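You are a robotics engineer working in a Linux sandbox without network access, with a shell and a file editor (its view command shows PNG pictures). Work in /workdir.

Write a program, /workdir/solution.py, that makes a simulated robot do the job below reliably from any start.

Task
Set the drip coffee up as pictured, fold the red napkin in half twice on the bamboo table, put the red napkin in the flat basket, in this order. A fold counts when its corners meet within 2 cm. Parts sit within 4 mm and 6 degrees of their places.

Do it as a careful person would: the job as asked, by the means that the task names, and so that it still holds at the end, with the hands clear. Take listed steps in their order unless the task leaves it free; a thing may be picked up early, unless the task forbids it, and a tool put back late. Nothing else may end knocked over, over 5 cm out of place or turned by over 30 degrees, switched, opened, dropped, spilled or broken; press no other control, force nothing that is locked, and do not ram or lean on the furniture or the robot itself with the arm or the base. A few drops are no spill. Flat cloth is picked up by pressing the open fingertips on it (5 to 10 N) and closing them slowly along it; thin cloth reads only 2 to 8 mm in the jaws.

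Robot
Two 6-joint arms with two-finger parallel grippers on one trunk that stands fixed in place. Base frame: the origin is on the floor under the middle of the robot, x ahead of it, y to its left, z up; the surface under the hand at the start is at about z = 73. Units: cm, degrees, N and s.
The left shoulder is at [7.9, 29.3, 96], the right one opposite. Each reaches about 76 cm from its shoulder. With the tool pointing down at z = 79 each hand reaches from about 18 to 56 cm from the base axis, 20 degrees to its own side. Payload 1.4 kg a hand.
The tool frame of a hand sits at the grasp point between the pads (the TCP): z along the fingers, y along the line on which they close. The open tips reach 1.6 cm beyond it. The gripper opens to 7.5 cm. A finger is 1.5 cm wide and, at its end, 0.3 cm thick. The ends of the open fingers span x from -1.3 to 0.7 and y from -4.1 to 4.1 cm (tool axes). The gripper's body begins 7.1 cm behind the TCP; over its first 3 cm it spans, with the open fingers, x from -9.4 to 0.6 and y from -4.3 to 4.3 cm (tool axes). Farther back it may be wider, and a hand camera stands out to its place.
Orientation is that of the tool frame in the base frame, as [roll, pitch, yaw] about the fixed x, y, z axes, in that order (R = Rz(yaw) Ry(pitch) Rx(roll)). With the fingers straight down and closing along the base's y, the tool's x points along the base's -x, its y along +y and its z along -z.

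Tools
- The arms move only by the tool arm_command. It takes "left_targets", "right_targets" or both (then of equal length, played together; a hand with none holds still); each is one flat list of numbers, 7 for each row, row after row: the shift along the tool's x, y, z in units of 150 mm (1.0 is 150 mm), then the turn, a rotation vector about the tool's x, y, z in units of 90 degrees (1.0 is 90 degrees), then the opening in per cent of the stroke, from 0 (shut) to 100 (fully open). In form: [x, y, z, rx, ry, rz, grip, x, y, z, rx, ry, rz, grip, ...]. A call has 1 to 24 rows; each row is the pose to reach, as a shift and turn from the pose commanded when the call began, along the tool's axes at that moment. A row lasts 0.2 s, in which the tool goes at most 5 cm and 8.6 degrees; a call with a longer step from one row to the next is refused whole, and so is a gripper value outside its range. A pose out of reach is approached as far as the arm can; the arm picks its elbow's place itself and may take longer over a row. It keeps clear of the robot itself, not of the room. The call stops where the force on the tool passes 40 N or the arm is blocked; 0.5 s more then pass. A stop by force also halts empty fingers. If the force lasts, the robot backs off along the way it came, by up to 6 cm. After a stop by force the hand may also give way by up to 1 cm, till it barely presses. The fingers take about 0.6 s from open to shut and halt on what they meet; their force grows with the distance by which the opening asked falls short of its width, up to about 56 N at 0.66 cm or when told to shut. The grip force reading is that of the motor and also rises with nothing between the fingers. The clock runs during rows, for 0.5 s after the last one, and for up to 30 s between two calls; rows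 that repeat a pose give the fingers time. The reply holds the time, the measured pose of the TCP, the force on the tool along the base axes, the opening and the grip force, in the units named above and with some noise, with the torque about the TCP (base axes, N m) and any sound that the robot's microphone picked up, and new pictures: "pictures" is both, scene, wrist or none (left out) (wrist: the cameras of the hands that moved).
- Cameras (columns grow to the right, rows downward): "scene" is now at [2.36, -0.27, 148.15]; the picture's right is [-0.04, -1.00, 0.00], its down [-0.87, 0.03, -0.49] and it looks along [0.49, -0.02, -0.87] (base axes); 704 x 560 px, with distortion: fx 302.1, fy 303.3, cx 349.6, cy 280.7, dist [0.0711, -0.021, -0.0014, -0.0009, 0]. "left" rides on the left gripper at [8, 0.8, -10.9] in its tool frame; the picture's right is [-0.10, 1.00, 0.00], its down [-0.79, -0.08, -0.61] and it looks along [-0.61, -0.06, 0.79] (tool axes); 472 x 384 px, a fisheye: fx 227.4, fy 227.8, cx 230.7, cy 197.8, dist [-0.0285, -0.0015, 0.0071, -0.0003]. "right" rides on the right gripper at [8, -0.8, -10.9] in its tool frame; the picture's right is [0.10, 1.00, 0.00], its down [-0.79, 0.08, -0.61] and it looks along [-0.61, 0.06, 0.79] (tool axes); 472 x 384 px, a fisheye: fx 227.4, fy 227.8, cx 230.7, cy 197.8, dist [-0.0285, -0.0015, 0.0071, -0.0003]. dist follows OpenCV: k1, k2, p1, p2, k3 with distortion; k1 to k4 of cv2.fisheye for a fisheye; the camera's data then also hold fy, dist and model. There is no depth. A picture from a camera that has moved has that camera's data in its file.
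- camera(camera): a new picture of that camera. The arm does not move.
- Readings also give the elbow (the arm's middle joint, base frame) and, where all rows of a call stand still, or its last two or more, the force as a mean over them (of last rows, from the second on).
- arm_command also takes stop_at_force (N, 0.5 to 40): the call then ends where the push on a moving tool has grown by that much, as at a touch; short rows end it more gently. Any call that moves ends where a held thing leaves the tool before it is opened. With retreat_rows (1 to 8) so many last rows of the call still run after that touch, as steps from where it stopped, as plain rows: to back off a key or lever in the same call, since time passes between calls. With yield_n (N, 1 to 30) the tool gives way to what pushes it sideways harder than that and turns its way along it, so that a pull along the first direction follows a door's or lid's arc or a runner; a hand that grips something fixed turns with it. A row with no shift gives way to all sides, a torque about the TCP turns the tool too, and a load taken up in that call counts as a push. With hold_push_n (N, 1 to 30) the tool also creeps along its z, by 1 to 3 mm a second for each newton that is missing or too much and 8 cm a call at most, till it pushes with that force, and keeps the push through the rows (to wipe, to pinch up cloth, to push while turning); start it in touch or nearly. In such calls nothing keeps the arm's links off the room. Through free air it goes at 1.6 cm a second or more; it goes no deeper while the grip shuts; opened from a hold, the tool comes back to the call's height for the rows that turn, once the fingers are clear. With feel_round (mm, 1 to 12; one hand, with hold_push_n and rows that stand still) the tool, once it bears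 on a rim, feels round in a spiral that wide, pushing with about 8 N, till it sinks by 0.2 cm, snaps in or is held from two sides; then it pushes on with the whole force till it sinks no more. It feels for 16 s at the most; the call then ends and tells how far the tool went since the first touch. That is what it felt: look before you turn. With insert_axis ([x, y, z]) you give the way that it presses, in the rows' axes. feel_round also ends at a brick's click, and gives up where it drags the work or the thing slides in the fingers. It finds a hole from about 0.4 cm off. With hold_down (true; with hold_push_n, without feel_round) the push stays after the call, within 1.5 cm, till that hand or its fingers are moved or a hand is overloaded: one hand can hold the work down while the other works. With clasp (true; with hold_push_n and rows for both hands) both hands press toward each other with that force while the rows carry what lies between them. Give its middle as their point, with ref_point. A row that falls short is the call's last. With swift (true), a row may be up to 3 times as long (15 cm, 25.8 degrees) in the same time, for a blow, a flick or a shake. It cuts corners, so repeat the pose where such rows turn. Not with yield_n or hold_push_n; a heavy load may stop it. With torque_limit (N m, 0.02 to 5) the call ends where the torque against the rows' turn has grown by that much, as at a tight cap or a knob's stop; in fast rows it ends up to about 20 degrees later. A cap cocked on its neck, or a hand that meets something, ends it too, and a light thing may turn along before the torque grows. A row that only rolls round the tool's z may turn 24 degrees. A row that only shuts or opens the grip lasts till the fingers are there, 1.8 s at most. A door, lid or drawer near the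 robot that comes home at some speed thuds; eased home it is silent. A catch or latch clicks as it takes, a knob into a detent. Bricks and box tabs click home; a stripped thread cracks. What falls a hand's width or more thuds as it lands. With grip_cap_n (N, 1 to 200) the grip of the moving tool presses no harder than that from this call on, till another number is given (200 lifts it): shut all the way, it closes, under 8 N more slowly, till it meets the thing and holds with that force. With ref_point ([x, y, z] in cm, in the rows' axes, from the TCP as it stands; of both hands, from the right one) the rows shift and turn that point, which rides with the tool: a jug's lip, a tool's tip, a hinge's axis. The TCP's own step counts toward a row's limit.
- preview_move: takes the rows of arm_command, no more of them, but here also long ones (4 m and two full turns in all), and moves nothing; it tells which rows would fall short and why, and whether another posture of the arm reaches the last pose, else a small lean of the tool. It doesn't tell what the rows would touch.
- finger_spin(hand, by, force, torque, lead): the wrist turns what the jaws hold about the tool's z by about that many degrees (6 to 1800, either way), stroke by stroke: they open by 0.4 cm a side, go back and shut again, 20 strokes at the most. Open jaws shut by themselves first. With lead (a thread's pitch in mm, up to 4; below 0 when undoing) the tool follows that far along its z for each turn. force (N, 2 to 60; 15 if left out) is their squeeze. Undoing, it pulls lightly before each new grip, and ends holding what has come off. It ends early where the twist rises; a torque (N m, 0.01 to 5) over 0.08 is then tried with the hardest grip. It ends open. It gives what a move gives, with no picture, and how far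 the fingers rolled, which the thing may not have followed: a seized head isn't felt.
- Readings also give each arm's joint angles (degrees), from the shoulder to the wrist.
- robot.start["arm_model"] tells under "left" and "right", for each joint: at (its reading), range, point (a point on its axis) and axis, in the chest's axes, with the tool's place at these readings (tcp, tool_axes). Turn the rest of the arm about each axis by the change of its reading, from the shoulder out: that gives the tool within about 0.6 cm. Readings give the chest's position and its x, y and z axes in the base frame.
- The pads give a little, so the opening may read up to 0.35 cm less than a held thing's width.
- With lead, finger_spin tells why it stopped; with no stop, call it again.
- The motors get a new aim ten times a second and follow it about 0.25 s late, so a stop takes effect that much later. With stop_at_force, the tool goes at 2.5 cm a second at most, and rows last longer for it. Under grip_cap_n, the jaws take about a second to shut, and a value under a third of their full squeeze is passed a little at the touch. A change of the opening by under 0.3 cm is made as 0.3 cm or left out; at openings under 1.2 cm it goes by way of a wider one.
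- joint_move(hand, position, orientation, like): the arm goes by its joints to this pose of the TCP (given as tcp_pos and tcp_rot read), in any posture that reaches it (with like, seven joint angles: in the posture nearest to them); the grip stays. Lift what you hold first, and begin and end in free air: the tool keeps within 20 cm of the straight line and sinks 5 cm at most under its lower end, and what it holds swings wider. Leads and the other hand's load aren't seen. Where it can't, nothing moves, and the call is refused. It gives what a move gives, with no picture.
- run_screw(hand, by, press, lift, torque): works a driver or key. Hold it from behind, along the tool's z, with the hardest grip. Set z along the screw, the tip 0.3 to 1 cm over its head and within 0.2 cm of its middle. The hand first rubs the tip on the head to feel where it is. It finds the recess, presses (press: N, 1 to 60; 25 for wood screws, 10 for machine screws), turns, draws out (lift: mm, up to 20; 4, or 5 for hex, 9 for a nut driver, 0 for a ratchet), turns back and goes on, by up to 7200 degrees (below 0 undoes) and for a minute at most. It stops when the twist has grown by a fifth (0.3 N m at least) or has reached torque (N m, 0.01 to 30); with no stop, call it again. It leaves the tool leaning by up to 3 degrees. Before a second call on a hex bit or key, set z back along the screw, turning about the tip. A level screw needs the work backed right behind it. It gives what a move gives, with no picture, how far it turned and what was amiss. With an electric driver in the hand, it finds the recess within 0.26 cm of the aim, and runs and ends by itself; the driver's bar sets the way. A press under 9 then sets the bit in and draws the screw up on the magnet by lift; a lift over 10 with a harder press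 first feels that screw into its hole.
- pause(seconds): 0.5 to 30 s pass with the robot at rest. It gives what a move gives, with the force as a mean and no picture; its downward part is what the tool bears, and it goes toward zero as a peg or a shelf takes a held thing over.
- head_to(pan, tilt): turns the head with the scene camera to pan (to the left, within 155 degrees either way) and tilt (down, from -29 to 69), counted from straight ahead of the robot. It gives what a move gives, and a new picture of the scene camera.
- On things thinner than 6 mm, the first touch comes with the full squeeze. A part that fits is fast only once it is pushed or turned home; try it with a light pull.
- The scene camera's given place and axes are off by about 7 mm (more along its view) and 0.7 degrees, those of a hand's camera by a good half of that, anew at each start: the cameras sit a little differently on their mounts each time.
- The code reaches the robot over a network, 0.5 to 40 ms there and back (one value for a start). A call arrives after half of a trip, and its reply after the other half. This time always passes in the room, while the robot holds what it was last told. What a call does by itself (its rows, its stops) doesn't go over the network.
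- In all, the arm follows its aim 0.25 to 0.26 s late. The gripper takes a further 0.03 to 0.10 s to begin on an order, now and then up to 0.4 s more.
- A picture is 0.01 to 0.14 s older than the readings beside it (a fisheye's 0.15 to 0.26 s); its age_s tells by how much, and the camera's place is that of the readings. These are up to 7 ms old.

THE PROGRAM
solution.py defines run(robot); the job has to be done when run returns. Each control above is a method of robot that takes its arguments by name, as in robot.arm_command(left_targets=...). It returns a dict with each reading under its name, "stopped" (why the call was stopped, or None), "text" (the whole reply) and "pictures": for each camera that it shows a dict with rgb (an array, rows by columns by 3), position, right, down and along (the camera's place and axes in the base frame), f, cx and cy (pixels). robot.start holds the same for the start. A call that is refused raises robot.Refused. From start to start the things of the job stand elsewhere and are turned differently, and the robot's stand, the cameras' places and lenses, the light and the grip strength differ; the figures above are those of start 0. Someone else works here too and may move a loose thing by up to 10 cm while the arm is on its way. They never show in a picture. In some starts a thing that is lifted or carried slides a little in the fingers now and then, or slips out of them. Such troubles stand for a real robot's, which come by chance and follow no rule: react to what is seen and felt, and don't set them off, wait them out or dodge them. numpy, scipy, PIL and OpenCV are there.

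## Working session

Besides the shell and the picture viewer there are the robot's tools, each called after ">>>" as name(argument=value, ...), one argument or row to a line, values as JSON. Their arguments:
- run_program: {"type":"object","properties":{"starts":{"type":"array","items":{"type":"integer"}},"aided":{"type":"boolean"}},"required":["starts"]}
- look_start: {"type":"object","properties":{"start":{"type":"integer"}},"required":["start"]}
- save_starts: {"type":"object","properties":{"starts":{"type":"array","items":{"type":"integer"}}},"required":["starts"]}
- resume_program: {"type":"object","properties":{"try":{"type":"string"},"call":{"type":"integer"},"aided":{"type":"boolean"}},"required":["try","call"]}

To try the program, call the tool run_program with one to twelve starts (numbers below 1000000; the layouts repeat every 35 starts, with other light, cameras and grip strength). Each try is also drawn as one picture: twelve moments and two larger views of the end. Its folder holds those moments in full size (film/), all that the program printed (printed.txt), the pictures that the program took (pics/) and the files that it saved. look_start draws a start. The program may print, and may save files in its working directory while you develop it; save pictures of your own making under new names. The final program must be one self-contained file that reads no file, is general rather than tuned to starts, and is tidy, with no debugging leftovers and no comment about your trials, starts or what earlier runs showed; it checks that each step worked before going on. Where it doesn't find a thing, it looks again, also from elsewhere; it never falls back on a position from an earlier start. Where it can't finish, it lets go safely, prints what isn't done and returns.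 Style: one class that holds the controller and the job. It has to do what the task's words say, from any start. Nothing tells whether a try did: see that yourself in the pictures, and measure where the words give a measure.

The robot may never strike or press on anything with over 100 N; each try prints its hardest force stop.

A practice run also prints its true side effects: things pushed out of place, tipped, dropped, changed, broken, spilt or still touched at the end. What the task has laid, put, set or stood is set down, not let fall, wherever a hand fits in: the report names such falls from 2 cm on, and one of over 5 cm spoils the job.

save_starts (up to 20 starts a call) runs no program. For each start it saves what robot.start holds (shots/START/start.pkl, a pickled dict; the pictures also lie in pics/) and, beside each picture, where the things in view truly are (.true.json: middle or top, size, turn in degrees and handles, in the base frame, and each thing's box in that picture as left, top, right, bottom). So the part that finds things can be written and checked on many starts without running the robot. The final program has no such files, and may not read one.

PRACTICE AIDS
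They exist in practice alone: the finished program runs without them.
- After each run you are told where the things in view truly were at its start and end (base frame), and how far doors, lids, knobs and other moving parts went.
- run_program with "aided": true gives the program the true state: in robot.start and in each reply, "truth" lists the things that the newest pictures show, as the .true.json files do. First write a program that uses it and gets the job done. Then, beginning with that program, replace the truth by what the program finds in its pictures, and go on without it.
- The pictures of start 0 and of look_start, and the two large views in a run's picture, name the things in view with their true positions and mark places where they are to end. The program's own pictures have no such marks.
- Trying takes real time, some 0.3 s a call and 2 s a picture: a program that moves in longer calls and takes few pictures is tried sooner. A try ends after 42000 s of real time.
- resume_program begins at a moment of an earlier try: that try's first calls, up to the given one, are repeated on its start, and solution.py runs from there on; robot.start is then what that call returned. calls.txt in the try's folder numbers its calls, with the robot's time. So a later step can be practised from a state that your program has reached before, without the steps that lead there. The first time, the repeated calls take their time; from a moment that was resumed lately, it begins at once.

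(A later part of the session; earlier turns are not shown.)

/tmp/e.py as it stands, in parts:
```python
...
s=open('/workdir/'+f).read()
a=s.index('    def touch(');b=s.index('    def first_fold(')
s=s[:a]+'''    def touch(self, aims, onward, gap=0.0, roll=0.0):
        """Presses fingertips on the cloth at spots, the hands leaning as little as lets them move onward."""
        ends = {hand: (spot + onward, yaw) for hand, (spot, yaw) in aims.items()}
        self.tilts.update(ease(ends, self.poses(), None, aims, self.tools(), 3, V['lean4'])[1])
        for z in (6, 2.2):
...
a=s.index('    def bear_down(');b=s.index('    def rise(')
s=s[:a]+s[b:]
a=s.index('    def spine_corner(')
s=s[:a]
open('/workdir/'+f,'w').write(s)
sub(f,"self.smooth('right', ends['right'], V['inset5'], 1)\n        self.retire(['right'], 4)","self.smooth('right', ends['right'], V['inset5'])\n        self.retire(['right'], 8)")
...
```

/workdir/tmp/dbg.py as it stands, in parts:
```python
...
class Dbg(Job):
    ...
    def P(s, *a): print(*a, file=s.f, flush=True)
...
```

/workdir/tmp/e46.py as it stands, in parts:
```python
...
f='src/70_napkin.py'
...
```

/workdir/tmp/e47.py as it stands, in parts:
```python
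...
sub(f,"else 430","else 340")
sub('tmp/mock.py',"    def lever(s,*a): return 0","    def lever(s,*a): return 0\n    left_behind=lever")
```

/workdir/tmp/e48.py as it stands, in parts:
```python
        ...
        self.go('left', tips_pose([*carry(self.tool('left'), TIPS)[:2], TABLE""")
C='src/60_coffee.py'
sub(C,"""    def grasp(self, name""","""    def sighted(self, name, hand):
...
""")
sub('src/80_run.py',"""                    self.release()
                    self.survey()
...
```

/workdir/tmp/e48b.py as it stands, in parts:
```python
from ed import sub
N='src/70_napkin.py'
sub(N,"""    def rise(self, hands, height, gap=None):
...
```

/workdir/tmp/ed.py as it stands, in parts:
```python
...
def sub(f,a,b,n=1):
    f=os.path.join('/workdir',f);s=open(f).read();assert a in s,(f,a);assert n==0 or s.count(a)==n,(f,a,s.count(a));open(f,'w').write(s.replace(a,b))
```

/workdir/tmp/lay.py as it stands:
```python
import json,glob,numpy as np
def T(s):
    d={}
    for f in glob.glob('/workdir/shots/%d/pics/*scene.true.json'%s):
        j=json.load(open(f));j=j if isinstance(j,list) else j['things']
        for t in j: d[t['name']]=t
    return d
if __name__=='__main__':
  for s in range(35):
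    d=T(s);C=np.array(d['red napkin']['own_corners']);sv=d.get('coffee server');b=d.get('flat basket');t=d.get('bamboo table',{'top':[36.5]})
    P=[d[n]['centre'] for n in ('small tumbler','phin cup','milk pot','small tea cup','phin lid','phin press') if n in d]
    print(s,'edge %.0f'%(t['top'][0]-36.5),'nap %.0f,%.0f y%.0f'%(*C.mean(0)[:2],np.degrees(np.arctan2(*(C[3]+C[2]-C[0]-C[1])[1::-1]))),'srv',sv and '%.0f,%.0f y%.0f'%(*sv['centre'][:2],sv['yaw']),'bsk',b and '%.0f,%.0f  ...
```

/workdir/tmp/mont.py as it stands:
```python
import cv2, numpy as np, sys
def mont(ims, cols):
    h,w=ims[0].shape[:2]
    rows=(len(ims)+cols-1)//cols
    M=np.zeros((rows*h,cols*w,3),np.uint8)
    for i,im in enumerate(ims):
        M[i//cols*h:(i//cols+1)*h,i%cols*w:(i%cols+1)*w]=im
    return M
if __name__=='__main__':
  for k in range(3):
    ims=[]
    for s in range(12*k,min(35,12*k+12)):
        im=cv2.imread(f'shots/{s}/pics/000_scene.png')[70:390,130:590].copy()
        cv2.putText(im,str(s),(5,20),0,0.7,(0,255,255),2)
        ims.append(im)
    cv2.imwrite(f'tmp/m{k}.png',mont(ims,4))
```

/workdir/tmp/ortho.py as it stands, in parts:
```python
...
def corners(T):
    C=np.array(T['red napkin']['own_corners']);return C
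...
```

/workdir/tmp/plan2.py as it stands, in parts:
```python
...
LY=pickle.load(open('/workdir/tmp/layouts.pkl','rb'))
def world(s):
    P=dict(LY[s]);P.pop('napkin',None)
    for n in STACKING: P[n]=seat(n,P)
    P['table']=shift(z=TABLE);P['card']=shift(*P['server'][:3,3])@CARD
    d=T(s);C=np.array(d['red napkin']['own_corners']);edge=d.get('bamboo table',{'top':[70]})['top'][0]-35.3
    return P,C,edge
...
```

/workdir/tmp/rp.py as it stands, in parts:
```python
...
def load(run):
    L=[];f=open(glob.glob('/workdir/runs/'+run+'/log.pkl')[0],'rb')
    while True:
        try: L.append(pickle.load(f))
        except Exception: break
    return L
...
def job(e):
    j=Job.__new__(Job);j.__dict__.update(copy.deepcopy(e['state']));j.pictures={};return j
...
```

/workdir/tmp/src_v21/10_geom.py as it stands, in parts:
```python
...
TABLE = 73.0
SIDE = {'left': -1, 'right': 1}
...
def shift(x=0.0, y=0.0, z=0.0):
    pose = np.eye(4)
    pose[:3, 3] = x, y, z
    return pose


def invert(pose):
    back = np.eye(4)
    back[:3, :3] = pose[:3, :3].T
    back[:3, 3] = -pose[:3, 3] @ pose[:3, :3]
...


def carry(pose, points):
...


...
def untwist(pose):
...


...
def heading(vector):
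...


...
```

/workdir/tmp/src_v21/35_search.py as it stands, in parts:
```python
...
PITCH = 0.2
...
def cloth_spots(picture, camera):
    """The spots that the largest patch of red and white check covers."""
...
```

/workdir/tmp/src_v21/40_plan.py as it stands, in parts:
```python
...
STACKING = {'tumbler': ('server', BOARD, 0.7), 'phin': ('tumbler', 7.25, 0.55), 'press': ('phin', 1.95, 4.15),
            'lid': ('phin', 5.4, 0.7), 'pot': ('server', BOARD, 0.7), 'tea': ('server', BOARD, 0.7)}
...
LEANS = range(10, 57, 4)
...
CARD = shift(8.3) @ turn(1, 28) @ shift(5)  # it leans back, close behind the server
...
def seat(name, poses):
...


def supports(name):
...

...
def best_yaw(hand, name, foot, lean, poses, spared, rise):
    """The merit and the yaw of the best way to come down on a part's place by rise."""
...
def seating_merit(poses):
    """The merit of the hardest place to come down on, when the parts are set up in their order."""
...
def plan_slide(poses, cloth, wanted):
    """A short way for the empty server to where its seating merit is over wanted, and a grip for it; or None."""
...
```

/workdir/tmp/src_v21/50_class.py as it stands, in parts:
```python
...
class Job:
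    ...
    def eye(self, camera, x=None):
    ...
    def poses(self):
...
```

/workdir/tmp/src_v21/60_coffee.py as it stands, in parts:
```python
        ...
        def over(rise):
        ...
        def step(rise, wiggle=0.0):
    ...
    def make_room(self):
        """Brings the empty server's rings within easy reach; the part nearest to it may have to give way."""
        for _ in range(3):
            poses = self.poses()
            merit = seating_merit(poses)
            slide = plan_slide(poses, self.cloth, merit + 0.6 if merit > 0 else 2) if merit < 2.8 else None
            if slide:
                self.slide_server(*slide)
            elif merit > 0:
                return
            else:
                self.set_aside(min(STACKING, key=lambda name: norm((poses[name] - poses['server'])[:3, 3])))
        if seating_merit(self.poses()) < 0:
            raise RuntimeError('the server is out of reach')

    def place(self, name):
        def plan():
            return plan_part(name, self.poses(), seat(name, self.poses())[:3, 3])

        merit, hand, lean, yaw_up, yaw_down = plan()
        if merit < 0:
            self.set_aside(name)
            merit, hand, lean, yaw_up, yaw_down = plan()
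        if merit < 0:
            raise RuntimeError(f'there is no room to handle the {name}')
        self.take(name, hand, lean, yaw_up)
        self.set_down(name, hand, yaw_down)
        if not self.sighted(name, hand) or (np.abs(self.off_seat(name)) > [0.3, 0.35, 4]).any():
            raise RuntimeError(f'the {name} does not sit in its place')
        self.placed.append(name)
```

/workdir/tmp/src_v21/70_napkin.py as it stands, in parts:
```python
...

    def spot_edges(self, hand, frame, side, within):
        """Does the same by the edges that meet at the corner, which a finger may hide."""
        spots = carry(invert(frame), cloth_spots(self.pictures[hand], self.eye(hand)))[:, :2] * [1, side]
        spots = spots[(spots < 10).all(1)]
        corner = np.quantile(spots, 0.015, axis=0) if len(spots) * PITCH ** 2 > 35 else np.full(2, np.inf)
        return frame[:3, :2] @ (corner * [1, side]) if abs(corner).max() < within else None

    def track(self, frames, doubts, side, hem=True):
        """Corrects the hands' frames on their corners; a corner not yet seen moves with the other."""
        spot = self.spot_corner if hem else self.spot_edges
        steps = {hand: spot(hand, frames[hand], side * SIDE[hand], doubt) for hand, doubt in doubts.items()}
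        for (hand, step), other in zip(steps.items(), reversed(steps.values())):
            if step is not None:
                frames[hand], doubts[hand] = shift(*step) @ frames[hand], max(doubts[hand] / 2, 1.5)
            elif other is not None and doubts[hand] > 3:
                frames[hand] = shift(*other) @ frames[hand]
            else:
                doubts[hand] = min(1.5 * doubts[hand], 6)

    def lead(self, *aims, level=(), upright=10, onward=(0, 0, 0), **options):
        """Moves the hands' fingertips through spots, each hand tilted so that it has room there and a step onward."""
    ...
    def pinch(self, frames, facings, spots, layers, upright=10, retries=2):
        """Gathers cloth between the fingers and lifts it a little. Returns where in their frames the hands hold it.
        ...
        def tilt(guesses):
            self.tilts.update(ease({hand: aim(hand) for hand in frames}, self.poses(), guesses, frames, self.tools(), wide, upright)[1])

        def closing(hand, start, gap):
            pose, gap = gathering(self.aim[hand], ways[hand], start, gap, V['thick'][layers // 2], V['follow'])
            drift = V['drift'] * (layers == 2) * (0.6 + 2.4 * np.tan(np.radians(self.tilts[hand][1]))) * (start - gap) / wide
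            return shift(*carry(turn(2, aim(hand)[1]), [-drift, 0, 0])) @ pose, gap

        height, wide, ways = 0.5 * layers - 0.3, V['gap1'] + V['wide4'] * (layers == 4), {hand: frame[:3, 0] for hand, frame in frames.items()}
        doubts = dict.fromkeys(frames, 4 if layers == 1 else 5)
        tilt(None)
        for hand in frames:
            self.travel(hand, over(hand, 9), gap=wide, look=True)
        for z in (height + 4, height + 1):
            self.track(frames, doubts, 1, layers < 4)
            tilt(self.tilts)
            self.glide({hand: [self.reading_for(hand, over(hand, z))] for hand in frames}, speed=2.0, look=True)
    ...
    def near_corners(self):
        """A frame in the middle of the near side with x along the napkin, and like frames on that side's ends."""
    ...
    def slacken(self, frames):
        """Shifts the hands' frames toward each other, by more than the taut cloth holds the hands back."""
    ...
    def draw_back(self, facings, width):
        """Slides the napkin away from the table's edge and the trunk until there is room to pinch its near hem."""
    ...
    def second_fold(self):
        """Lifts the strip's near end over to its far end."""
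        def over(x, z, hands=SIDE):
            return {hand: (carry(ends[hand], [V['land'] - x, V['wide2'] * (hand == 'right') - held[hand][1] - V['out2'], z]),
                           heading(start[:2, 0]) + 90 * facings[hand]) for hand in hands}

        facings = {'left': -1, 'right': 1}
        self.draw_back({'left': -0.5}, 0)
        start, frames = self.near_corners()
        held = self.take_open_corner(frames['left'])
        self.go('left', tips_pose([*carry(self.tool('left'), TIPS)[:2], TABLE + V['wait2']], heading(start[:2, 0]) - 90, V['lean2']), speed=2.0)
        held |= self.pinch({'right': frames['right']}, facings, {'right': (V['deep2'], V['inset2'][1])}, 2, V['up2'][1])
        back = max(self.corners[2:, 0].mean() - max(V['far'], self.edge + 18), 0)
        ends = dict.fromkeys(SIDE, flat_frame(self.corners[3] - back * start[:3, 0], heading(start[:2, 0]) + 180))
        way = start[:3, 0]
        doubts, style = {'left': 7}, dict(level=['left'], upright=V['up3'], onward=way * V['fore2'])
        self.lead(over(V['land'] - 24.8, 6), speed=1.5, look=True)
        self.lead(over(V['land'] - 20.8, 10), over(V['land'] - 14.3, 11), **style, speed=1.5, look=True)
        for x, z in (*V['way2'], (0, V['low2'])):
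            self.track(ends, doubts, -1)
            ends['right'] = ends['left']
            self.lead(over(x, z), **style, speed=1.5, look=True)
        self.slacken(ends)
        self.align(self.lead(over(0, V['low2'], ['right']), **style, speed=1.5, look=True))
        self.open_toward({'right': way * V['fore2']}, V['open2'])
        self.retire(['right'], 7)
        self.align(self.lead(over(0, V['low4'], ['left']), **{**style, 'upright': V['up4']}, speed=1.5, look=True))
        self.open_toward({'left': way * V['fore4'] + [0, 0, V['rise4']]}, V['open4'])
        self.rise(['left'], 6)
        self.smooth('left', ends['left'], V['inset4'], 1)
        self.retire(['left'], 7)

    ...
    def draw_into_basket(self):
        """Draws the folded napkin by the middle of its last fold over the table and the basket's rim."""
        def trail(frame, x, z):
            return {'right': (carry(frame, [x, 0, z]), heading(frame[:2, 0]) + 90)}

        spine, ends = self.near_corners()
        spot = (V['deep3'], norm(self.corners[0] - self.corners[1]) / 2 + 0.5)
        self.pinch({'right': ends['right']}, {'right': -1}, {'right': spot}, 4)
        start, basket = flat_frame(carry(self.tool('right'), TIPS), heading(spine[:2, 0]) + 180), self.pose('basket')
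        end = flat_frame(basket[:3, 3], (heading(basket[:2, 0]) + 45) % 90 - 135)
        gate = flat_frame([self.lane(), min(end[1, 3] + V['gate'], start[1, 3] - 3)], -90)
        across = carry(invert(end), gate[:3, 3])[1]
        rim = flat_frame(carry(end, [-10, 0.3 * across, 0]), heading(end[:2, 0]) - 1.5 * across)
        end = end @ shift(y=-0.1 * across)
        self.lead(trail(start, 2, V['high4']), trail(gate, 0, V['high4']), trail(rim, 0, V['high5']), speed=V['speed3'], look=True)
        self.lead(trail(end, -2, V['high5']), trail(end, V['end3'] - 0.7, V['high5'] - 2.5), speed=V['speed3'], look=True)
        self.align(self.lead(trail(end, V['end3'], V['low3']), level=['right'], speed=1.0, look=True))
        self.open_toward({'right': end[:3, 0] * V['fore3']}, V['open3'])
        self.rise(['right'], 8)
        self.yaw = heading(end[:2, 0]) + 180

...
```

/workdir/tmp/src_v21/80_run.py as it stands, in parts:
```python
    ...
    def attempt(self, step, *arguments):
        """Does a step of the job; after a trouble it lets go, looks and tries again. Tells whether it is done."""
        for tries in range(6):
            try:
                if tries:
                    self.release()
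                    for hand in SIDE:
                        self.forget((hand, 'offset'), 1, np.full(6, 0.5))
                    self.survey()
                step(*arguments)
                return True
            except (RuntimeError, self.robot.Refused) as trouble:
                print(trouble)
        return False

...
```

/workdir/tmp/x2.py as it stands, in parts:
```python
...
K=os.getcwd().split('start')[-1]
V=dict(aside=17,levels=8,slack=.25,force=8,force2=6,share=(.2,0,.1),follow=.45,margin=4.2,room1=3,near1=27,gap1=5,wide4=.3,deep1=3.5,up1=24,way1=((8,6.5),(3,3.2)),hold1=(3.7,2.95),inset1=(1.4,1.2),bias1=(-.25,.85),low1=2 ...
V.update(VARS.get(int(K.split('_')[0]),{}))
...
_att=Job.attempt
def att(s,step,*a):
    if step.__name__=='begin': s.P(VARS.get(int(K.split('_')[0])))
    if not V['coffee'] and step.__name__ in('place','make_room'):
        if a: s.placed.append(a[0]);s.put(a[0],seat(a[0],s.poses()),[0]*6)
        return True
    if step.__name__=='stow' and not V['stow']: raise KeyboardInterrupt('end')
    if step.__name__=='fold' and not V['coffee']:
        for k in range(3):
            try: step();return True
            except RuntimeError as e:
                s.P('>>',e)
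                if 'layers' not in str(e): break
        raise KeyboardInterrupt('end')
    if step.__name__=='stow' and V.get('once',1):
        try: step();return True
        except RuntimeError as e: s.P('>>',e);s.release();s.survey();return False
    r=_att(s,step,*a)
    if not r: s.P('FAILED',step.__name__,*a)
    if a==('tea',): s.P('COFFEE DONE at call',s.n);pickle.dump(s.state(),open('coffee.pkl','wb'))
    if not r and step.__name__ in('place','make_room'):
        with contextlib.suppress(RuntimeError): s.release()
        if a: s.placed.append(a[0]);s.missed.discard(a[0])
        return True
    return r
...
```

```bash
cd /workdir; sed -n '335,364p' runs/048_start1078/out.txt | cut -c1-165 | grep -v "^  obs" ; head -12 runs/048_start1078/out.txt | cut -c1-150; cd tmp; cat > g9.py <<'E'
from rp import *
L=load('048_start1078');
for i in (1,96):
    j=job(L[i]);P=j.poses();print(i,L[i]['where'],j.edge,P['server'][:3,3],heading(P['server'][:2,0]),{n:P[n][:2,3] for n in STACKING})
    if i==1: print('merit',seating_merit(P),'slide',plan_slide(P,j.cloth,seating_merit(P)+.6) is not None)
    Q={**P}
    for n in STACKING: Q[n]=seat(n,Q) if i==1 else P[n]
    foot=seat('tea',Q)[:3,3];del Q['tea'];print(foot,[(h,l,np.round(best_yaw(h,'tea',foot,l,Q,supports('tea'),1.7),1)) for h in SIDE for l in LEANS if best_yaw(h,'tea',foot,l,Q,supports('tea'),1.7)[0]>-50])
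E
python3 g9.py
```

```text
#200 t447 w1729 set_aside>stand>nudge r 6 [ 34.94 -40.    77.06] lag [-0.03 -0.08 -0.03] F [-0.1, -0.1, 0.7] gap 4.55 33.0 
#201 t448 w1736 set_aside>stand>nudge r 3 [ 34.92 -39.95  76.82] lag [ 0.01 -0.07 -0.03] F [0.0, 0.2, 0.0] gap 4.55 32.8 
#202 t450 w1745 set_aside>stand>let_go>fingers r 5 [ 34.92 -39.94  76.77] lag [ 0.02 -0.07 -0.07] F [0.2, -0.8, 0.3] gap 5.14 0.3 
#203 t451 w1753 set_aside>stand>let_go>fingers r 4 [ 34.81 -39.97  76.77] lag [-0.01 -0.11 -0.07] F [0.5, 0.0, -0.1] gap 5.95 0.3 
#204 t454 w1762 set_aside>stand>let_go>withdraw r 7 [ 34.81 -40.    80.29] lag [-0.05 -0.02 -0.37] F [0.8, 0.2, -0.6] gap 5.95 0.1 
>> there is no room to handle the tea
#205 t458 w1775 survey>park>travel r 16 [ 22.07 -40.88  99.87] lag [ 0.04  0.09 -0.13] F [0.7, -0.3, 0.1] gap 5.95 0.1 
#207 t461 w1786 survey>park>travel l 6 [ 19.51  45.82 100.03] lag [ 0.04 -0.15  0.03] F [0.3, 1.8, 0.4] gap 5.42 0.0 
#208 t462 w1791 survey>park>travel r 5 [ 19.4  -45.88  99.84] lag [-0.11  0.12 -0.17] F [-0.3, 0.7, 0.3] gap 5.95 0.1 
#211 t469 w1817 survey>travel r 14 [ 28.13 -34.98  95.96] lag [-0.04  0.06  0.06] F [0.1, -0.4, 1.0] gap 5.95 0.0 
#212 t472 w1827 survey>travel r 11 [ 28.03 -18.04  96.17] lag [ 0.   -0.02 -0.08] F [-0.2, 0.1, 0.2] gap 5.95 0.0 
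#213 t475 w1838 survey>travel r 12 [28.17 -0.31 95.83] lag [-0.   -0.06  0.02] F [-0.2, -0.4, 1.1] gap 5.95 0.0 
#214 t480 w1853 survey>travel r 18 [ 41.95 -34.79  96.1 ] lag [-0.09 -0.07 -0.  ] F [-0.7, 0.8, -0.8] gap 5.95 0.2 
#215 t483 w1864 survey>travel r 12 [ 42.   -18.24  96.09] lag [-0.07 -0.09  0.08] F [-1.8, -1.1, -0.7] gap 5.95 0.0 
#216 t487 w1881 survey>travel r 16 [45.41  2.57 94.19] lag [0.05 0.   0.32] F [0.6, 0.3, 0.0] gap 5.95 0.1 
>> not found: tea
FAILED place tea
COFFEE DONE at call 216
{'coffee': 1, 'cap': 900}
#1 t3 w7 begin>find_napkin>survey>park>travel r 12 [ 22.03 -41.17  99.92] lag [ 0.05 -0.12 -0.09] F [0.8, 0.5, 0.2] gap 7.49 0.2 
#2 t7 w14 begin>find_napkin>survey>park>travel l 16 [21.93 40.85 99.94] lag [-0.1  -0.13 -0.07] F [-0.5, -0.5, 0.2] gap 7.49 0.0 
  obs0 s  
  obs1 r  ser:95 tum:75  | tumbler off [-12.6   10.99  -1.19] tilt 0.1 ERR [-0.05 -0.06 -0.04] ttilt 0
#5 t20 w62 take>grasp>travel r 30 [49.29  6.84 86.68] lag [0.14 0.01 0.27] F [-0.9, 0.2, 0.6] gap 7.49 0.0 
  obs2 r  ser:92 lid:97 tum:69  | tumbler off [-12.61  10.95  -1.2 ] tilt 0.1 ERR [-0.05 -0.1  -0.05] ttilt 0
#6 t24 w71 take>grasp r 12 [48.84  5.22 80.52] lag [0.05 0.14 0.44] F [0.0, 1.5, 0.7] gap 7.49 0.0 
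  obs3 r  ser:93 lid:94 tum:64  | tumbler off [-12.61  10.95  -1.2 ] tilt 0.1 ERR [-0.05 -0.1  -0.05] ttilt 0
#7 t25 w76 take>grasp>nudge r 3 [48.81  5.11 79.72] lag [0.08 0.11 0.31] F [0.1, 0.4, -0.2] gap 7.49 0.1 
#8 t27 w79 take>grasp>fingers r 4 [48.81  5.07 79.7 ] lag [0.08 0.07 0.29] F [-0.5, -0.1, 0.5] gap 6.09 0.1 
#9 t28 w83 take>grasp>fingers r 3 [48.85  5.14 79.69] lag [0.15 0.15 0.31] F [-1.6, 0.0, 0.3] gap 5.46 29.9 
1 take>grasp>travel 30.199999999999935 [62.45 -1.6  72.99] 81.64102932186995 {'tumbler': array([49.39,  5.77]), 'phin': array([36.93, -3.62]), 'press': array([34.94,  7.64]), 'lid': array([46.02, -2.94]), 'pot': array([ 37.3 , -14.37]), 'tea': array([ 45.64, -11.28])}
merit 2.89255018545403 slide True
[66.71  2.64 74.2 ] [('left', 46, array([  2.3, -44.3])), ('left', 50, array([  2.7, -34.3])), ('left', 54, array([  2.9, -34.3])), ('right', 50, array([-13.9,  18.3])), ('right', 54, array([-12.8,   8.3]))]
96 set_aside>take>grasp>travel 30.199999999999935 [62.73 -2.93 72.96] 81.0481378459049 {'tumbler': array([61.95, -5.39]), 'phin': array([61.9 , -5.42]), 'press': array([61.81, -5.38]), 'lid': array([61.79, -5.38]), 'pot': array([59.85,  2.33]), 'tea': array([ 45.73, -12.39])}
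[67.04  1.26 74.16] [('left', 46, array([-10.5, -25.2])), ('left', 50, array([ -8.7, -45.2])), ('left', 54, array([ -8.3, -45.2])), ('right', 50, array([-15.4,  37.1])), ('right', 54, array([-15. ,   7.1]))]
```

```bash
cd /workdir/tmp; cat mock.py | cut -c1-220 | head -50
```

```text
# kinematic dry run of the napkin steps on layouts: worst joint leeway, hand-hand room, clearance
import sys,traceback
from plan2 import *
import core,re
src=open('/workdir/tmp/x2.py').read();V=eval(re.search(r'^V=(.*)$',src,re.M)[1]);core.V=V
def rpy(T):
    R=T[:3,:3];return [np.degrees(np.arctan2(R[2,1],R[2,2])),np.degrees(-np.arcsin(R[2,0])),np.degrees(np.arctan2(R[1,0],R[0,0]))]
class Fake:
    Refused=KeyError
    def __init__(s,P):
        s.P=P;s.T={h:tool_pose([22,-41*SIDE[h],100],-20*SIDE[h]) for h in SIDE};s.g={h:7.5 for h in SIDE};s.t=0;s.w={};s.start=s.rep();s.n=0
    def rep(s):
        r={'stopped':None,'text':'','clock':s.t,'pictures':{h:dict(position=[0,0,0],right=[1,0,0],down=[0,1,0],along=[0,0,1]) for h in (*SIDE,'scene')}}
        for h in SIDE: r.update({h+'_tcp_pos':s.T[h][:3,3],h+'_tcp_rot':rpy(s.T[h]),h+'_finger_gap':max(s.g[h],.2),h+'_joint angles':[0]*7,h+'_force':[0,0,0],h+'_moment':[0,0,0]})
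        return r
    def arm_command(s,left_targets=None,right_targets=None,**o):
        R={h:np.reshape(t,(-1,7)) for h,t in (('left',left_targets),('right',right_targets)) if t};T0=dict(s.T);s.n+=1
        w='>'.join(f.name for f in traceback.extract_stack() if f.name in Job.__dict__ and f.name not in('play','glide','go'))
        for i in range(len(next(iter(R.values())))):
            s.t+=.2
            for h,r in R.items():
                T=T0[h]@twist(r[i,:6]*np.repeat([15,90],3));d=untwist(invert(s.T[h])@T)
                if 'hold_push_n' not in o: assert norm(d[:3])<5 and norm(d[3:])<8.6,(w,d)
                if 'hold_push_n' in o: T=T@shift(z=max(carry(T,TIPS)[2]-73.1,0)/-T[2,2])
                s.T[h]=T;s.g[h]=r[i,6]*.075
                if V.get('vv') and h=='right' and 'second_fold>re' in w: print(w,carry(T,TIPS),np.array(rpy(T)),'%.1f %.1f'%(clearance([T],s.g[h],s.P,('table','basket')),room_between(s.T)),min(s.P,key=lambda n:clearance(
                m=s.w.setdefault(w.split('>')[0],{})
                for k,v in ((h[0]+'lee',leeway(h,T)),(h[0]+'clr',clearance([T],s.g[h],s.P,('table','basket'))),('room',room_between(s.T))):
                    if v<m.get(k,(99,))[0]: m[k]=(v,w.split('>',1)[-1])
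        return s.rep()
    def joint_move(s,**k): return s.rep()
    def head_to(s,**k): return s.rep()
class M(Job):
    def P(s,*a): pass
    def observe(s,*a): return set(FOUND)
    def spot_corner(s,h,f,*a): return np.zeros(3)
    spot_edges=spot_corner
    def lever(s,*a): return 0
    left_behind=lever
    def find_napkin(s):
        s.survey();s.k=getattr(s,'k',-1)+1
        if s.k in(1,2) :
            F=s.last[0];B=carry(F,[7,15,0])[0]-max(V['far'],s.edge+18)
            C=carry(F,[[0,15,0],[0,-15,0],[15,-15,0],[15,15,0]] if s.k==1 else [[0,15-B,0],[0,-B,0],[15,-B,0],[15,15-B,0]])
            s.corners=cloth_corners(C,s.yaw)[0]
        s.cloth=s.corners
        return np.array([15,15])
    def swivel(s,a,b):
        Job.swivel(s,a,b);s.corners=carry(b@invert(a),s.corners);s.yaw=heading(b[:2,0]);s.note_+=' sw%s'%b[:2,3]
    def share_in_basket(s): s.find_napkin();s.q_=getattr(s,'q_',-1)+1;return s.q_
```

```bash
cd /workdir/tmp; cat plan2.py | cut -c1-200 | head -20; sed -n 50,80p mock.py | cut -c1-220
```

```text
import sys,pickle,time;sys.path.insert(0,'/workdir/tmp')
from core import *
from lay import T
np.set_printoptions(precision=0,suppress=True,linewidth=200)
LY=pickle.load(open('/workdir/tmp/layouts.pkl','rb'))
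def world(s):
    P=dict(LY[s]);P.pop('napkin',None)
    for n in STACKING: P[n]=seat(n,P)
    P['table']=shift(z=TABLE);P['card']=shift(*P['server'][:3,3])@CARD
    d=T(s);C=np.array(d['red napkin']['own_corners']);edge=d.get('bamboo table',{'top':[70]})['top'][0]-35.3
    return P,C,edge
if __name__=='__main__':
  for s in map(int,sys.argv[1:]):
    P,C,edge=world(s);H=side_frame(C[0],C[1]);t0=time.time()
    print('layout',s,'edge',edge,'near',C[:2,:2].ravel())
    for hand in SIDE:
        for f in (1,-1):
            r=[ease(corner_aims(H,x,z,27,{hand:f}),P,level=[hand]*(z==0))[1:] for x,z in ((1.5,0),(8,31))]
            print('  pinch1',hand,f,[(t[hand],round(c,1)) for t,c in r])
    for th in (0,20,40):
    def share_in_basket(s): s.find_napkin();s.q_=getattr(s,'q_',-1)+1;return s.q_
    def draw_back(s,f,w):
        Job.draw_back(s,f,w)
        if w: s.last=strip_site(s.poses(),s.edge,s.corners[:,1].max()),0
    def fit_open_napkin(s): s.put('napkin',flat_frame(s.corners.mean(0),0),[0]*6)
    def say(s,t,hands): s.note_=getattr(s,'note_','')+' '+t+str([s.tilts[h].round() for h in hands]).replace(' ','').replace('.','')
    def track(s,f,d,side,*a):
        if side<0: s.say('a',SIDE)
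        Job.track(s,f,d,side,*a)
    def pressed(s,f,*a): s.say('p',f);s.at=carry(s.tool(list(f)[0]),TIPS)
    def touch(s,aims,*a): Job.touch(s,aims,*a);s.say('t',aims)
    def open_toward(s,hands,*a):
        s.say('',hands);Job.open_toward(s,hands,*a)
        if s.k>=2: s.corners=s.corners+(carry(s.tool(list(hands)[0]),TIPS)-s.at)*[1,1,0]
def dry(k,steps=None,v=False):
    P,C,edge=world(k);f=Fake(P);j=M(f);j.x[:]=0;j.missed=set();j.corners=C;j.edge=edge
    for n in FOUND: j.put(n,P[n],[0]*6)
    j.fixtures['card']=P['card'];out=''
    for st in steps or ('first_fold','second_fold','stow')[:2+V['stow']]:
        try: j.find_napkin();getattr(j,st)()
        except Exception: traceback.print_exc();break
        st=st;out+=' | '+st[:5]+' '+' '.join('%s %.1f %s'%(k,*x) for k,x in f.w.get(st,{}).items() if x[0]<(2 if 'lee' in k else .3))
        if v and st[0]=='f': out+=' at %s th%.0f'%(j.last[0][:2,3],heading(j.last[0][:2,1]))
    print(k,'t%.0f n%d'%(f.t,f.n),out,j.note_.replace('array','').replace('(','').replace(')',''),flush=True)
if __name__=='__main__':
    for a in sys.argv[1:]:
        if '=' in a: exec('V[%r]=%s'%tuple(a.split('=',1)))
        elif a.endswith('.py'): exec(open(a).read())
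        else: dry(int(a),v=True)
```

```bash
cd /workdir/tmp; cat > g10.py <<'E'
from plan2 import *
out=[]
for k in range(35):
    P=dict(LY[k]);P.pop('napkin',None);P['table']=shift(z=TABLE);P['card']=shift(*P['server'][:3,3])@CARD
    m=seating_merit(P);s=''
    if m<3.6:
        C=world(k)[1];cl=np.array([C[0]+a*(C[1]-C[0])+b*(C[3]-C[0]) for a in np.linspace(0,1,12) for b in np.linspace(0,1,12)])
        r=plan_slide(P,cl,m+.4 if m>0 else 2);s='>none' if r is None else '>%.1f(%s,%.0f)'%(seating_merit({**P,'server':r[0][-1]}),(r[0][-1]-r[0][0])[:2,3],untwist(invert(r[0][0])@r[0][-1])[5])
    out.append('%d:x%.0f %.1f%s'%(k,P['server'][0,3],m,s))
print(' | '.join(out))
E
time python3 g10.py
```

```text
0:x55 4.1 | 1:x62 3.8 | 2:x61 4.1 | 3:x62 3.8 | 4:x67 3.9 | 5:x70 -10.7>3.8([-4.  0.],-26) | 6:x56 4.0 | 7:x52 4.0 | 8:x51 3.9 | 9:x64 3.8 | 10:x66 4.1 | 11:x56 4.0 | 12:x61 3.9 | 13:x58 4.1 | 14:x60 4.0 | 15:x60 4.1 | 16:x66 3.9 | 17:x66 3.8 | 18:x67 2.0>4.1([-3.  0.],-26) | 19:x62 4.1 | 20:x54 4.1 | 21:x60 4.0 | 22:x65 4.0 | 23:x64 -11.0>none | 24:x67 2.2>3.9([-3.  0.],-26) | 25:x65 3.9 | 26:x55 4.0 | 27:x66 2.2>2.6([-1.  0.],13) | 28:x62 2.8>3.7([-3. -3.],26) | 29:x50 4.0 | 30:x66 3.9 | 31:x68 2.5>3.9([-1. -3.],-13) | 32:x63 4.0 | 33:x61 4.0 | 34:x60 4.0
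real	1m25.457s
user	1m25.414s
sys	0m0.073s
```

```bash
cd /workdir/tmp; cat > e49.py <<'E'
from ed import sub
N='src/70_napkin.py'
sub('src/60_coffee.py','if merit < 2.8 else None','if merit < 3.3 else None')
sub('src/60_coffee.py','> [0.3, 0.35, 4])','> [0.4, 0.4, 5])')
sub(N,'''    def spot_edges(self, hand, frame, side, within):
        """Does the same by the edges that meet at the corner, which a finger may hide."""
        spots = carry(invert(frame), cloth_spots(self.pictures[hand], self.eye(hand)))[:, :2] * [1, side]
        spots = spots[(spots < 10).all(1)]
        corner = np.quantile(spots, 0.015, axis=0) if len(spots) * PITCH ** 2 > 35 else np.full(2, np.inf)
        return frame[:3, :2] @ (corner * [1, side]) if abs(corner).max() < within else None
''','''    def spot_side(self, hand, frame, _, within):
        """Does the same for the middle of a side of the folded napkin."""
        x, y, _ = carry(invert(frame), cloth_spots(self.pictures[hand], self.eye(hand))).T
        if np.sum((x < 8) & (abs(y) < 2.5)) * PITCH ** 2 < 10:
            return None
        middle = np.array([np.quantile(x[abs(y) < 2.5], 0.01), np.quantile(y[x < 8], [0.01, 0.99]).mean()])
        return frame[:3, :2] @ middle if abs(middle).max() < within else None
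''')
sub(N,'self.spot_corner if hem else self.spot_edges','self.spot_corner if hem else self.spot_side')
sub(N,"V['gap1'] + V['wide4'] * (layers == 4)","V['gap1'] if layers < 4 else V['deep3'] + V['wide4']")
sub(N,'''        spine, ends = self.near_corners()
        spot = (V['deep3'], norm(self.corners[0] - self.corners[1]) / 2 + 0.5)
        self.pinch({'right': ends['right']}, {'right': -1}, {'right': spot}, 4)
''','''        spine = self.near_corners()[0]
        self.pinch({'right': spine}, {'right': -1}, {'right': (V['deep3'], 0.5)}, 4)
''')
sub(N,'''        for x, z in (*V['way2'], (0, V['low2'])):
            self.track(ends, doubts, -1)
            ends['right'] = ends['left']
            self.lead(over(x, z), **style, speed=1.5, look=True)
        self.slacken(ends)
''','''        for first in (0, 1):
            for x, z in (*V['way2'][first:], (0, V['low2'])):
                follow()
                self.lead(over(x, z), **style, speed=1.5, look=True)
            if follow() < V['again']:
                break
        self.slacken(ends)
''')
sub(N,'''        facings = {'left': -1, 'right': 1}
        self.draw_back({'left': -0.5}, 0)
''','''        def follow():
            """Keeps track of the far corner, which the upper half may drag along; tells how far it has gone ahead."""
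            before, doubts['left'] = ends['left'], max(doubts['left'], 2.5)
            self.track(ends, doubts, -1)
            ends['right'] = ends['left']
            return way @ (ends['left'] - before)[:3, 3]

        facings = {'left': -1, 'right': 1}
        self.draw_back({'left': -0.5}, 0)
''')
sub('tmp/x2.py',"wide4=.3,","wide4=2.0,again=.7,")
sub('tmp/x2.py',"hold1=(3.7,2.95)","hold1=(3.7,2.5)")
sub('tmp/x2.py',"way2=((-7,6.5),(-3,2.6))","way2=((-7,7),(-2.8,6),(-1.3,3.4))")
sub('tmp/x2.py',"land=2.8","land=2.9")
sub('tmp/x2.py',"    r=_att(s,step,*a)\n","""    if step.__name__=='place' and getattr(s,'skip',0):
        s.placed.append(a[0]);s.missed.discard(a[0]);return True
    r=_att(s,step,*a)
    if not r: s.skip=1
""")
sub('src/80_run.py','range(6):',"range(V['tries']):")
sub('tmp/x2.py',"coffee=0,cap=860","tries=4,coffee=1,cap=700")
sub('tmp/mock.py','spot_edges=spot_corner','spot_side=spot_corner')
E
cat ed.py; python3 e49.py; cd ..; ./build.sh dbg vars x2; cd tmp; python3 mock.py 0 5 7 20 28 2>&1 | cut -c1-420
```

```text
import os
def sub(f,a,b,n=1):
    f=os.path.join('/workdir',f);s=open(f).read();assert a in s,(f,a);assert n==0 or s.count(a)==n,(f,a,s.count(a));open(f,'w').write(s.replace(a,b))
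0 t198 n91  | first  at [44. 24.] th10 | secon  | stow   p[[0,21,0],[0,21,0]] [[-6,27,-0],[28,22,0]] t[[0,4,0]] p[[0,8,0]] p[[-0,20,0]] a[[-0,6,0],[-1,48,3]] a[[-0,6,0],[-1,48,3]] a[[-1,6,0],[-1,48,3]] a[[-2,6,0],[-6,49,2]] a[[-1,6,0],[-20,49,11]] [[-20,49,11]] [[0,6,0]] t[[0,4,0]] sw[37. -5.] p[[-0,10,0]] [[-0,10,0]]
5 t197 n93  | first  at [54. 13.] th10 | secon  | stow   p[[0,21,0],[0,21,0]] [[-20,40,0],[10,35,0]] t[[0,4,0]] p[[0,8,0]] p[[-0,20,0]] a[[0,7,0],[0,47,0]] a[[0,7,0],[0,47,0]] a[[0,7,0],[0,47,1]] a[[1,7,0],[0,47,1]] a[[-1,6,-0],[-1,48,3]] [[-1,48,2]] [[-0,6,0]] t[[0,4,0]] sw[45.  0.] p[[-0,10,0]] [[0,11,-0]]
7 t211 n98  | first  at [41. 10.] th10 | secon  | stow   t[[2,7,0],[-2,7,0]] p[[-0,11,0],[-0,11,0]] [[-20,17,0],[7,3,0]] t[[0,4,0]] p[[1,8,0]] p[[-0,20,0]] a[[-0,6,0],[-0,48,1]] a[[0,6,0],[-0,48,1]] a[[-2,7,-0],[-14,51,2]] a[[-3,7,-0],[-20,50,7]] a[[-4,8,0],[-21,46,7]] [[-21,46,7]] [[0,6,0]] t[[0,4,0]] sw[33. -5.] p[[-0,10,0]] [[-0,10,0]]
20 t208 n98  | first  at [44. 20.] th10 | secon  | stow   t[[0,4,0],[0,15,0]] p[[0,19,0],[0,19,0]] [[-7,26,0],[8,14,0]] t[[0,4,0]] p[[0,8,0]] p[[-0,20,0]] a[[-1,6,0],[-2,48,3]] a[[-1,6,0],[-1,48,3]] a[[-1,6,0],[-2,48,3]] a[[-3,6,0],[-7,48,4]] a[[-1,11,0],[-16,44,9]] [[-15,44,8]] [[-0,6,0]] t[[0,4,0]] sw[37. -5.] p[[-0,10,0]] [[-0,10,0]]
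28 t198 n92  | first  at [49. 27.] th10 | secon  | stow   p[[0,22,0],[0,22,0]] [[-8,31,0],[23,34,0]] t[[0,4,0]] p[[0,8,0]] p[[-0,20,0]] a[[0,6,0],[1,48,-1]] a[[1,6,0],[1,48,-1]] a[[1,6,0],[1,48,-1]] a[[1,6,0],[1,48,-0]] a[[0,6,0],[1,47,-4]] [[1,48,-2]] [[0,6,0]] t[[0,4,0]] sw[44. -1.] p[[-0,10,0]] [[-1,20,0]]
```

```bash
cd /workdir && cat tmp/vars.py && cat tmp/x2.py && ls runs | tail -15 && wc -l src/*.py
```

```text
VARS={k:dict(coffee=1,cap=900) for k in range(800,1100)}

import os
K=os.getcwd().split('start')[-1]
V=dict(aside=17,levels=8,slack=.25,force=8,force2=6,share=(.2,0,.1),follow=.45,margin=4.2,room1=3,near1=27,gap1=5,wide4=2.0,again=.7,deep1=3.5,up1=24,way1=((8,6.5),(3,3.2)),hold1=(3.7,2.5),inset1=(1.4,1.2),bias1=(-.25,.85),low1=2,thick=(0,.2,.45),wedge=.5,up4=6,open1=3,fore1=.9,drift=.7,wide2=13.5,up2=(8,20),up3=4,wait2=1.3,lean2=44,out2=.2,deep2=3.5,inset2=(1.0,1.2),far=47,land=2.9,low4=1.1,fore4=1.2,rise4=.3,open4=3.5,low2=1.6,way2=((-7,7),(-2.8,6),(-1.3,3.4)),open2=3,fore2=1.5,behind=6.9,past=.5,gap4=1.3,lift4=.2,follow4=.55,inset4=1.6,lean4=4,deep3=3.5,fore3=1,low3=2,open3=3.5,lean5=3,gap5=7,stages=2,force5=6,speed5=1.3,lane=10.5,yaw5=95,gate=19,high4=3.5,high5=6,speed3=1.2,end3=4.3,tries=4,coffee=1,cap=700,stow=1)
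V.update(VARS.get(int(K.split('_')[0]),{}))
def tc(s): return np.array(s.truth['red napkin']['own_corners'])
_obs=Dbg.observe
def obs(s,c,p):
    r=_obs(s,c,p)
    if 'red napkin' in s.truth and 'tea' in s.placed:
        C=tc(s);s.P('    NAP',s.nobs-1,c[0],*(C-[0,0,73]),s.truth['red napkin'].get('lies_open'))
    return r
Dbg.observe=obs
def spot(s,hand,frame,side,within):
    f=Job.spot_corner(s,hand,frame,side,within);s.P('    hem',hand[0],within,'from',frame[:2,3],'by',f);return f
Dbg.spot_corner=spot
def pressed(s,frames,held,deep,force):
    Job.pressed(s,frames,held,deep,force)
    for h,f in frames.items():
        t=invert(f)@s.tool(h);s.P('@ pressed',h[0],'obs',s.nobs-1,'miss',held[h]-deep[h],'z %.2f'%carry(t,TIPS)[2],'roll %.1f'%(np.degrees(t[2,1])*np.sign(t[0,1])),s.tilts.get(h))
Dbg.pressed=pressed
Dbg.levelled=lambda s,w,r:s.P('@ level',*['%s %.2f F%.0f>%.1f'%(h[0],s.lever(h,w[h])/s.gap[h]*2,s.reading[h+'_force'][2],r[h]) for h in r])
_att=Job.attempt
def att(s,step,*a):
    if step.__name__=='begin': s.P(VARS.get(int(K.split('_')[0])))
    if not V['coffee'] and step.__name__ in('place','make_room'):
        if a: s.placed.append(a[0]);s.put(a[0],seat(a[0],s.poses()),[0]*6)
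        return True
    if step.__name__=='stow' and not V['stow']: raise KeyboardInterrupt('end')
    if step.__name__=='fold' and not V['coffee']:
        for k in range(3):
            try: step();return True
            except RuntimeError as e:
                s.P('>>',e)
                if 'layers' not in str(e): break
        raise KeyboardInterrupt('end')
    if step.__name__=='stow' and V.get('once',1):
        try: step();return True
        except RuntimeError as e: s.P('>>',e);s.release();s.survey();return False
    if step.__name__=='place' and getattr(s,'skip',0):
        s.placed.append(a[0]);s.missed.discard(a[0]);return True
    r=_att(s,step,*a)
    if not r: s.skip=1
    if not r: s.P('FAILED',step.__name__,*a)
    if a==('tea',): s.P('COFFEE DONE at call',s.n);pickle.dump(s.state(),open('coffee.pkl','wb'))
    if not r and step.__name__ in('place','make_room'):
        with contextlib.suppress(RuntimeError): s.release()
        if a: s.placed.append(a[0]);s.missed.discard(a[0])
        return True
    return r
Dbg.attempt=att
_note=Dbg.note
def note(s,r):
    _note(s,r)
    if r['clock']>(V['cap'] if V['coffee'] else 340): raise KeyboardInterrupt('cap')
Dbg.note=note
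if not V['coffee']:
    def see(s,c,name): return None if name in s.placed else _see(s,c,name)
    _see=Dbg.see;Dbg.see=see
047_start1039
047_start1040
047_start1042
048_start1051
048_start1053
048_start1058
048_start1060
048_start1061
048_start1063
048_start1070
048_start1076
048_start1078
048_start1083
048_start846
048_start864
  159 src/10_geom.py
   80 src/20_shapes.py
  233 src/30_vision.py
   88 src/35_search.py
  213 src/40_plan.py
   76 src/45_cloth.py
  355 src/50_class.py
  170 src/60_coffee.py
  420 src/70_napkin.py
   60 src/80_run.py
 1854 total
```

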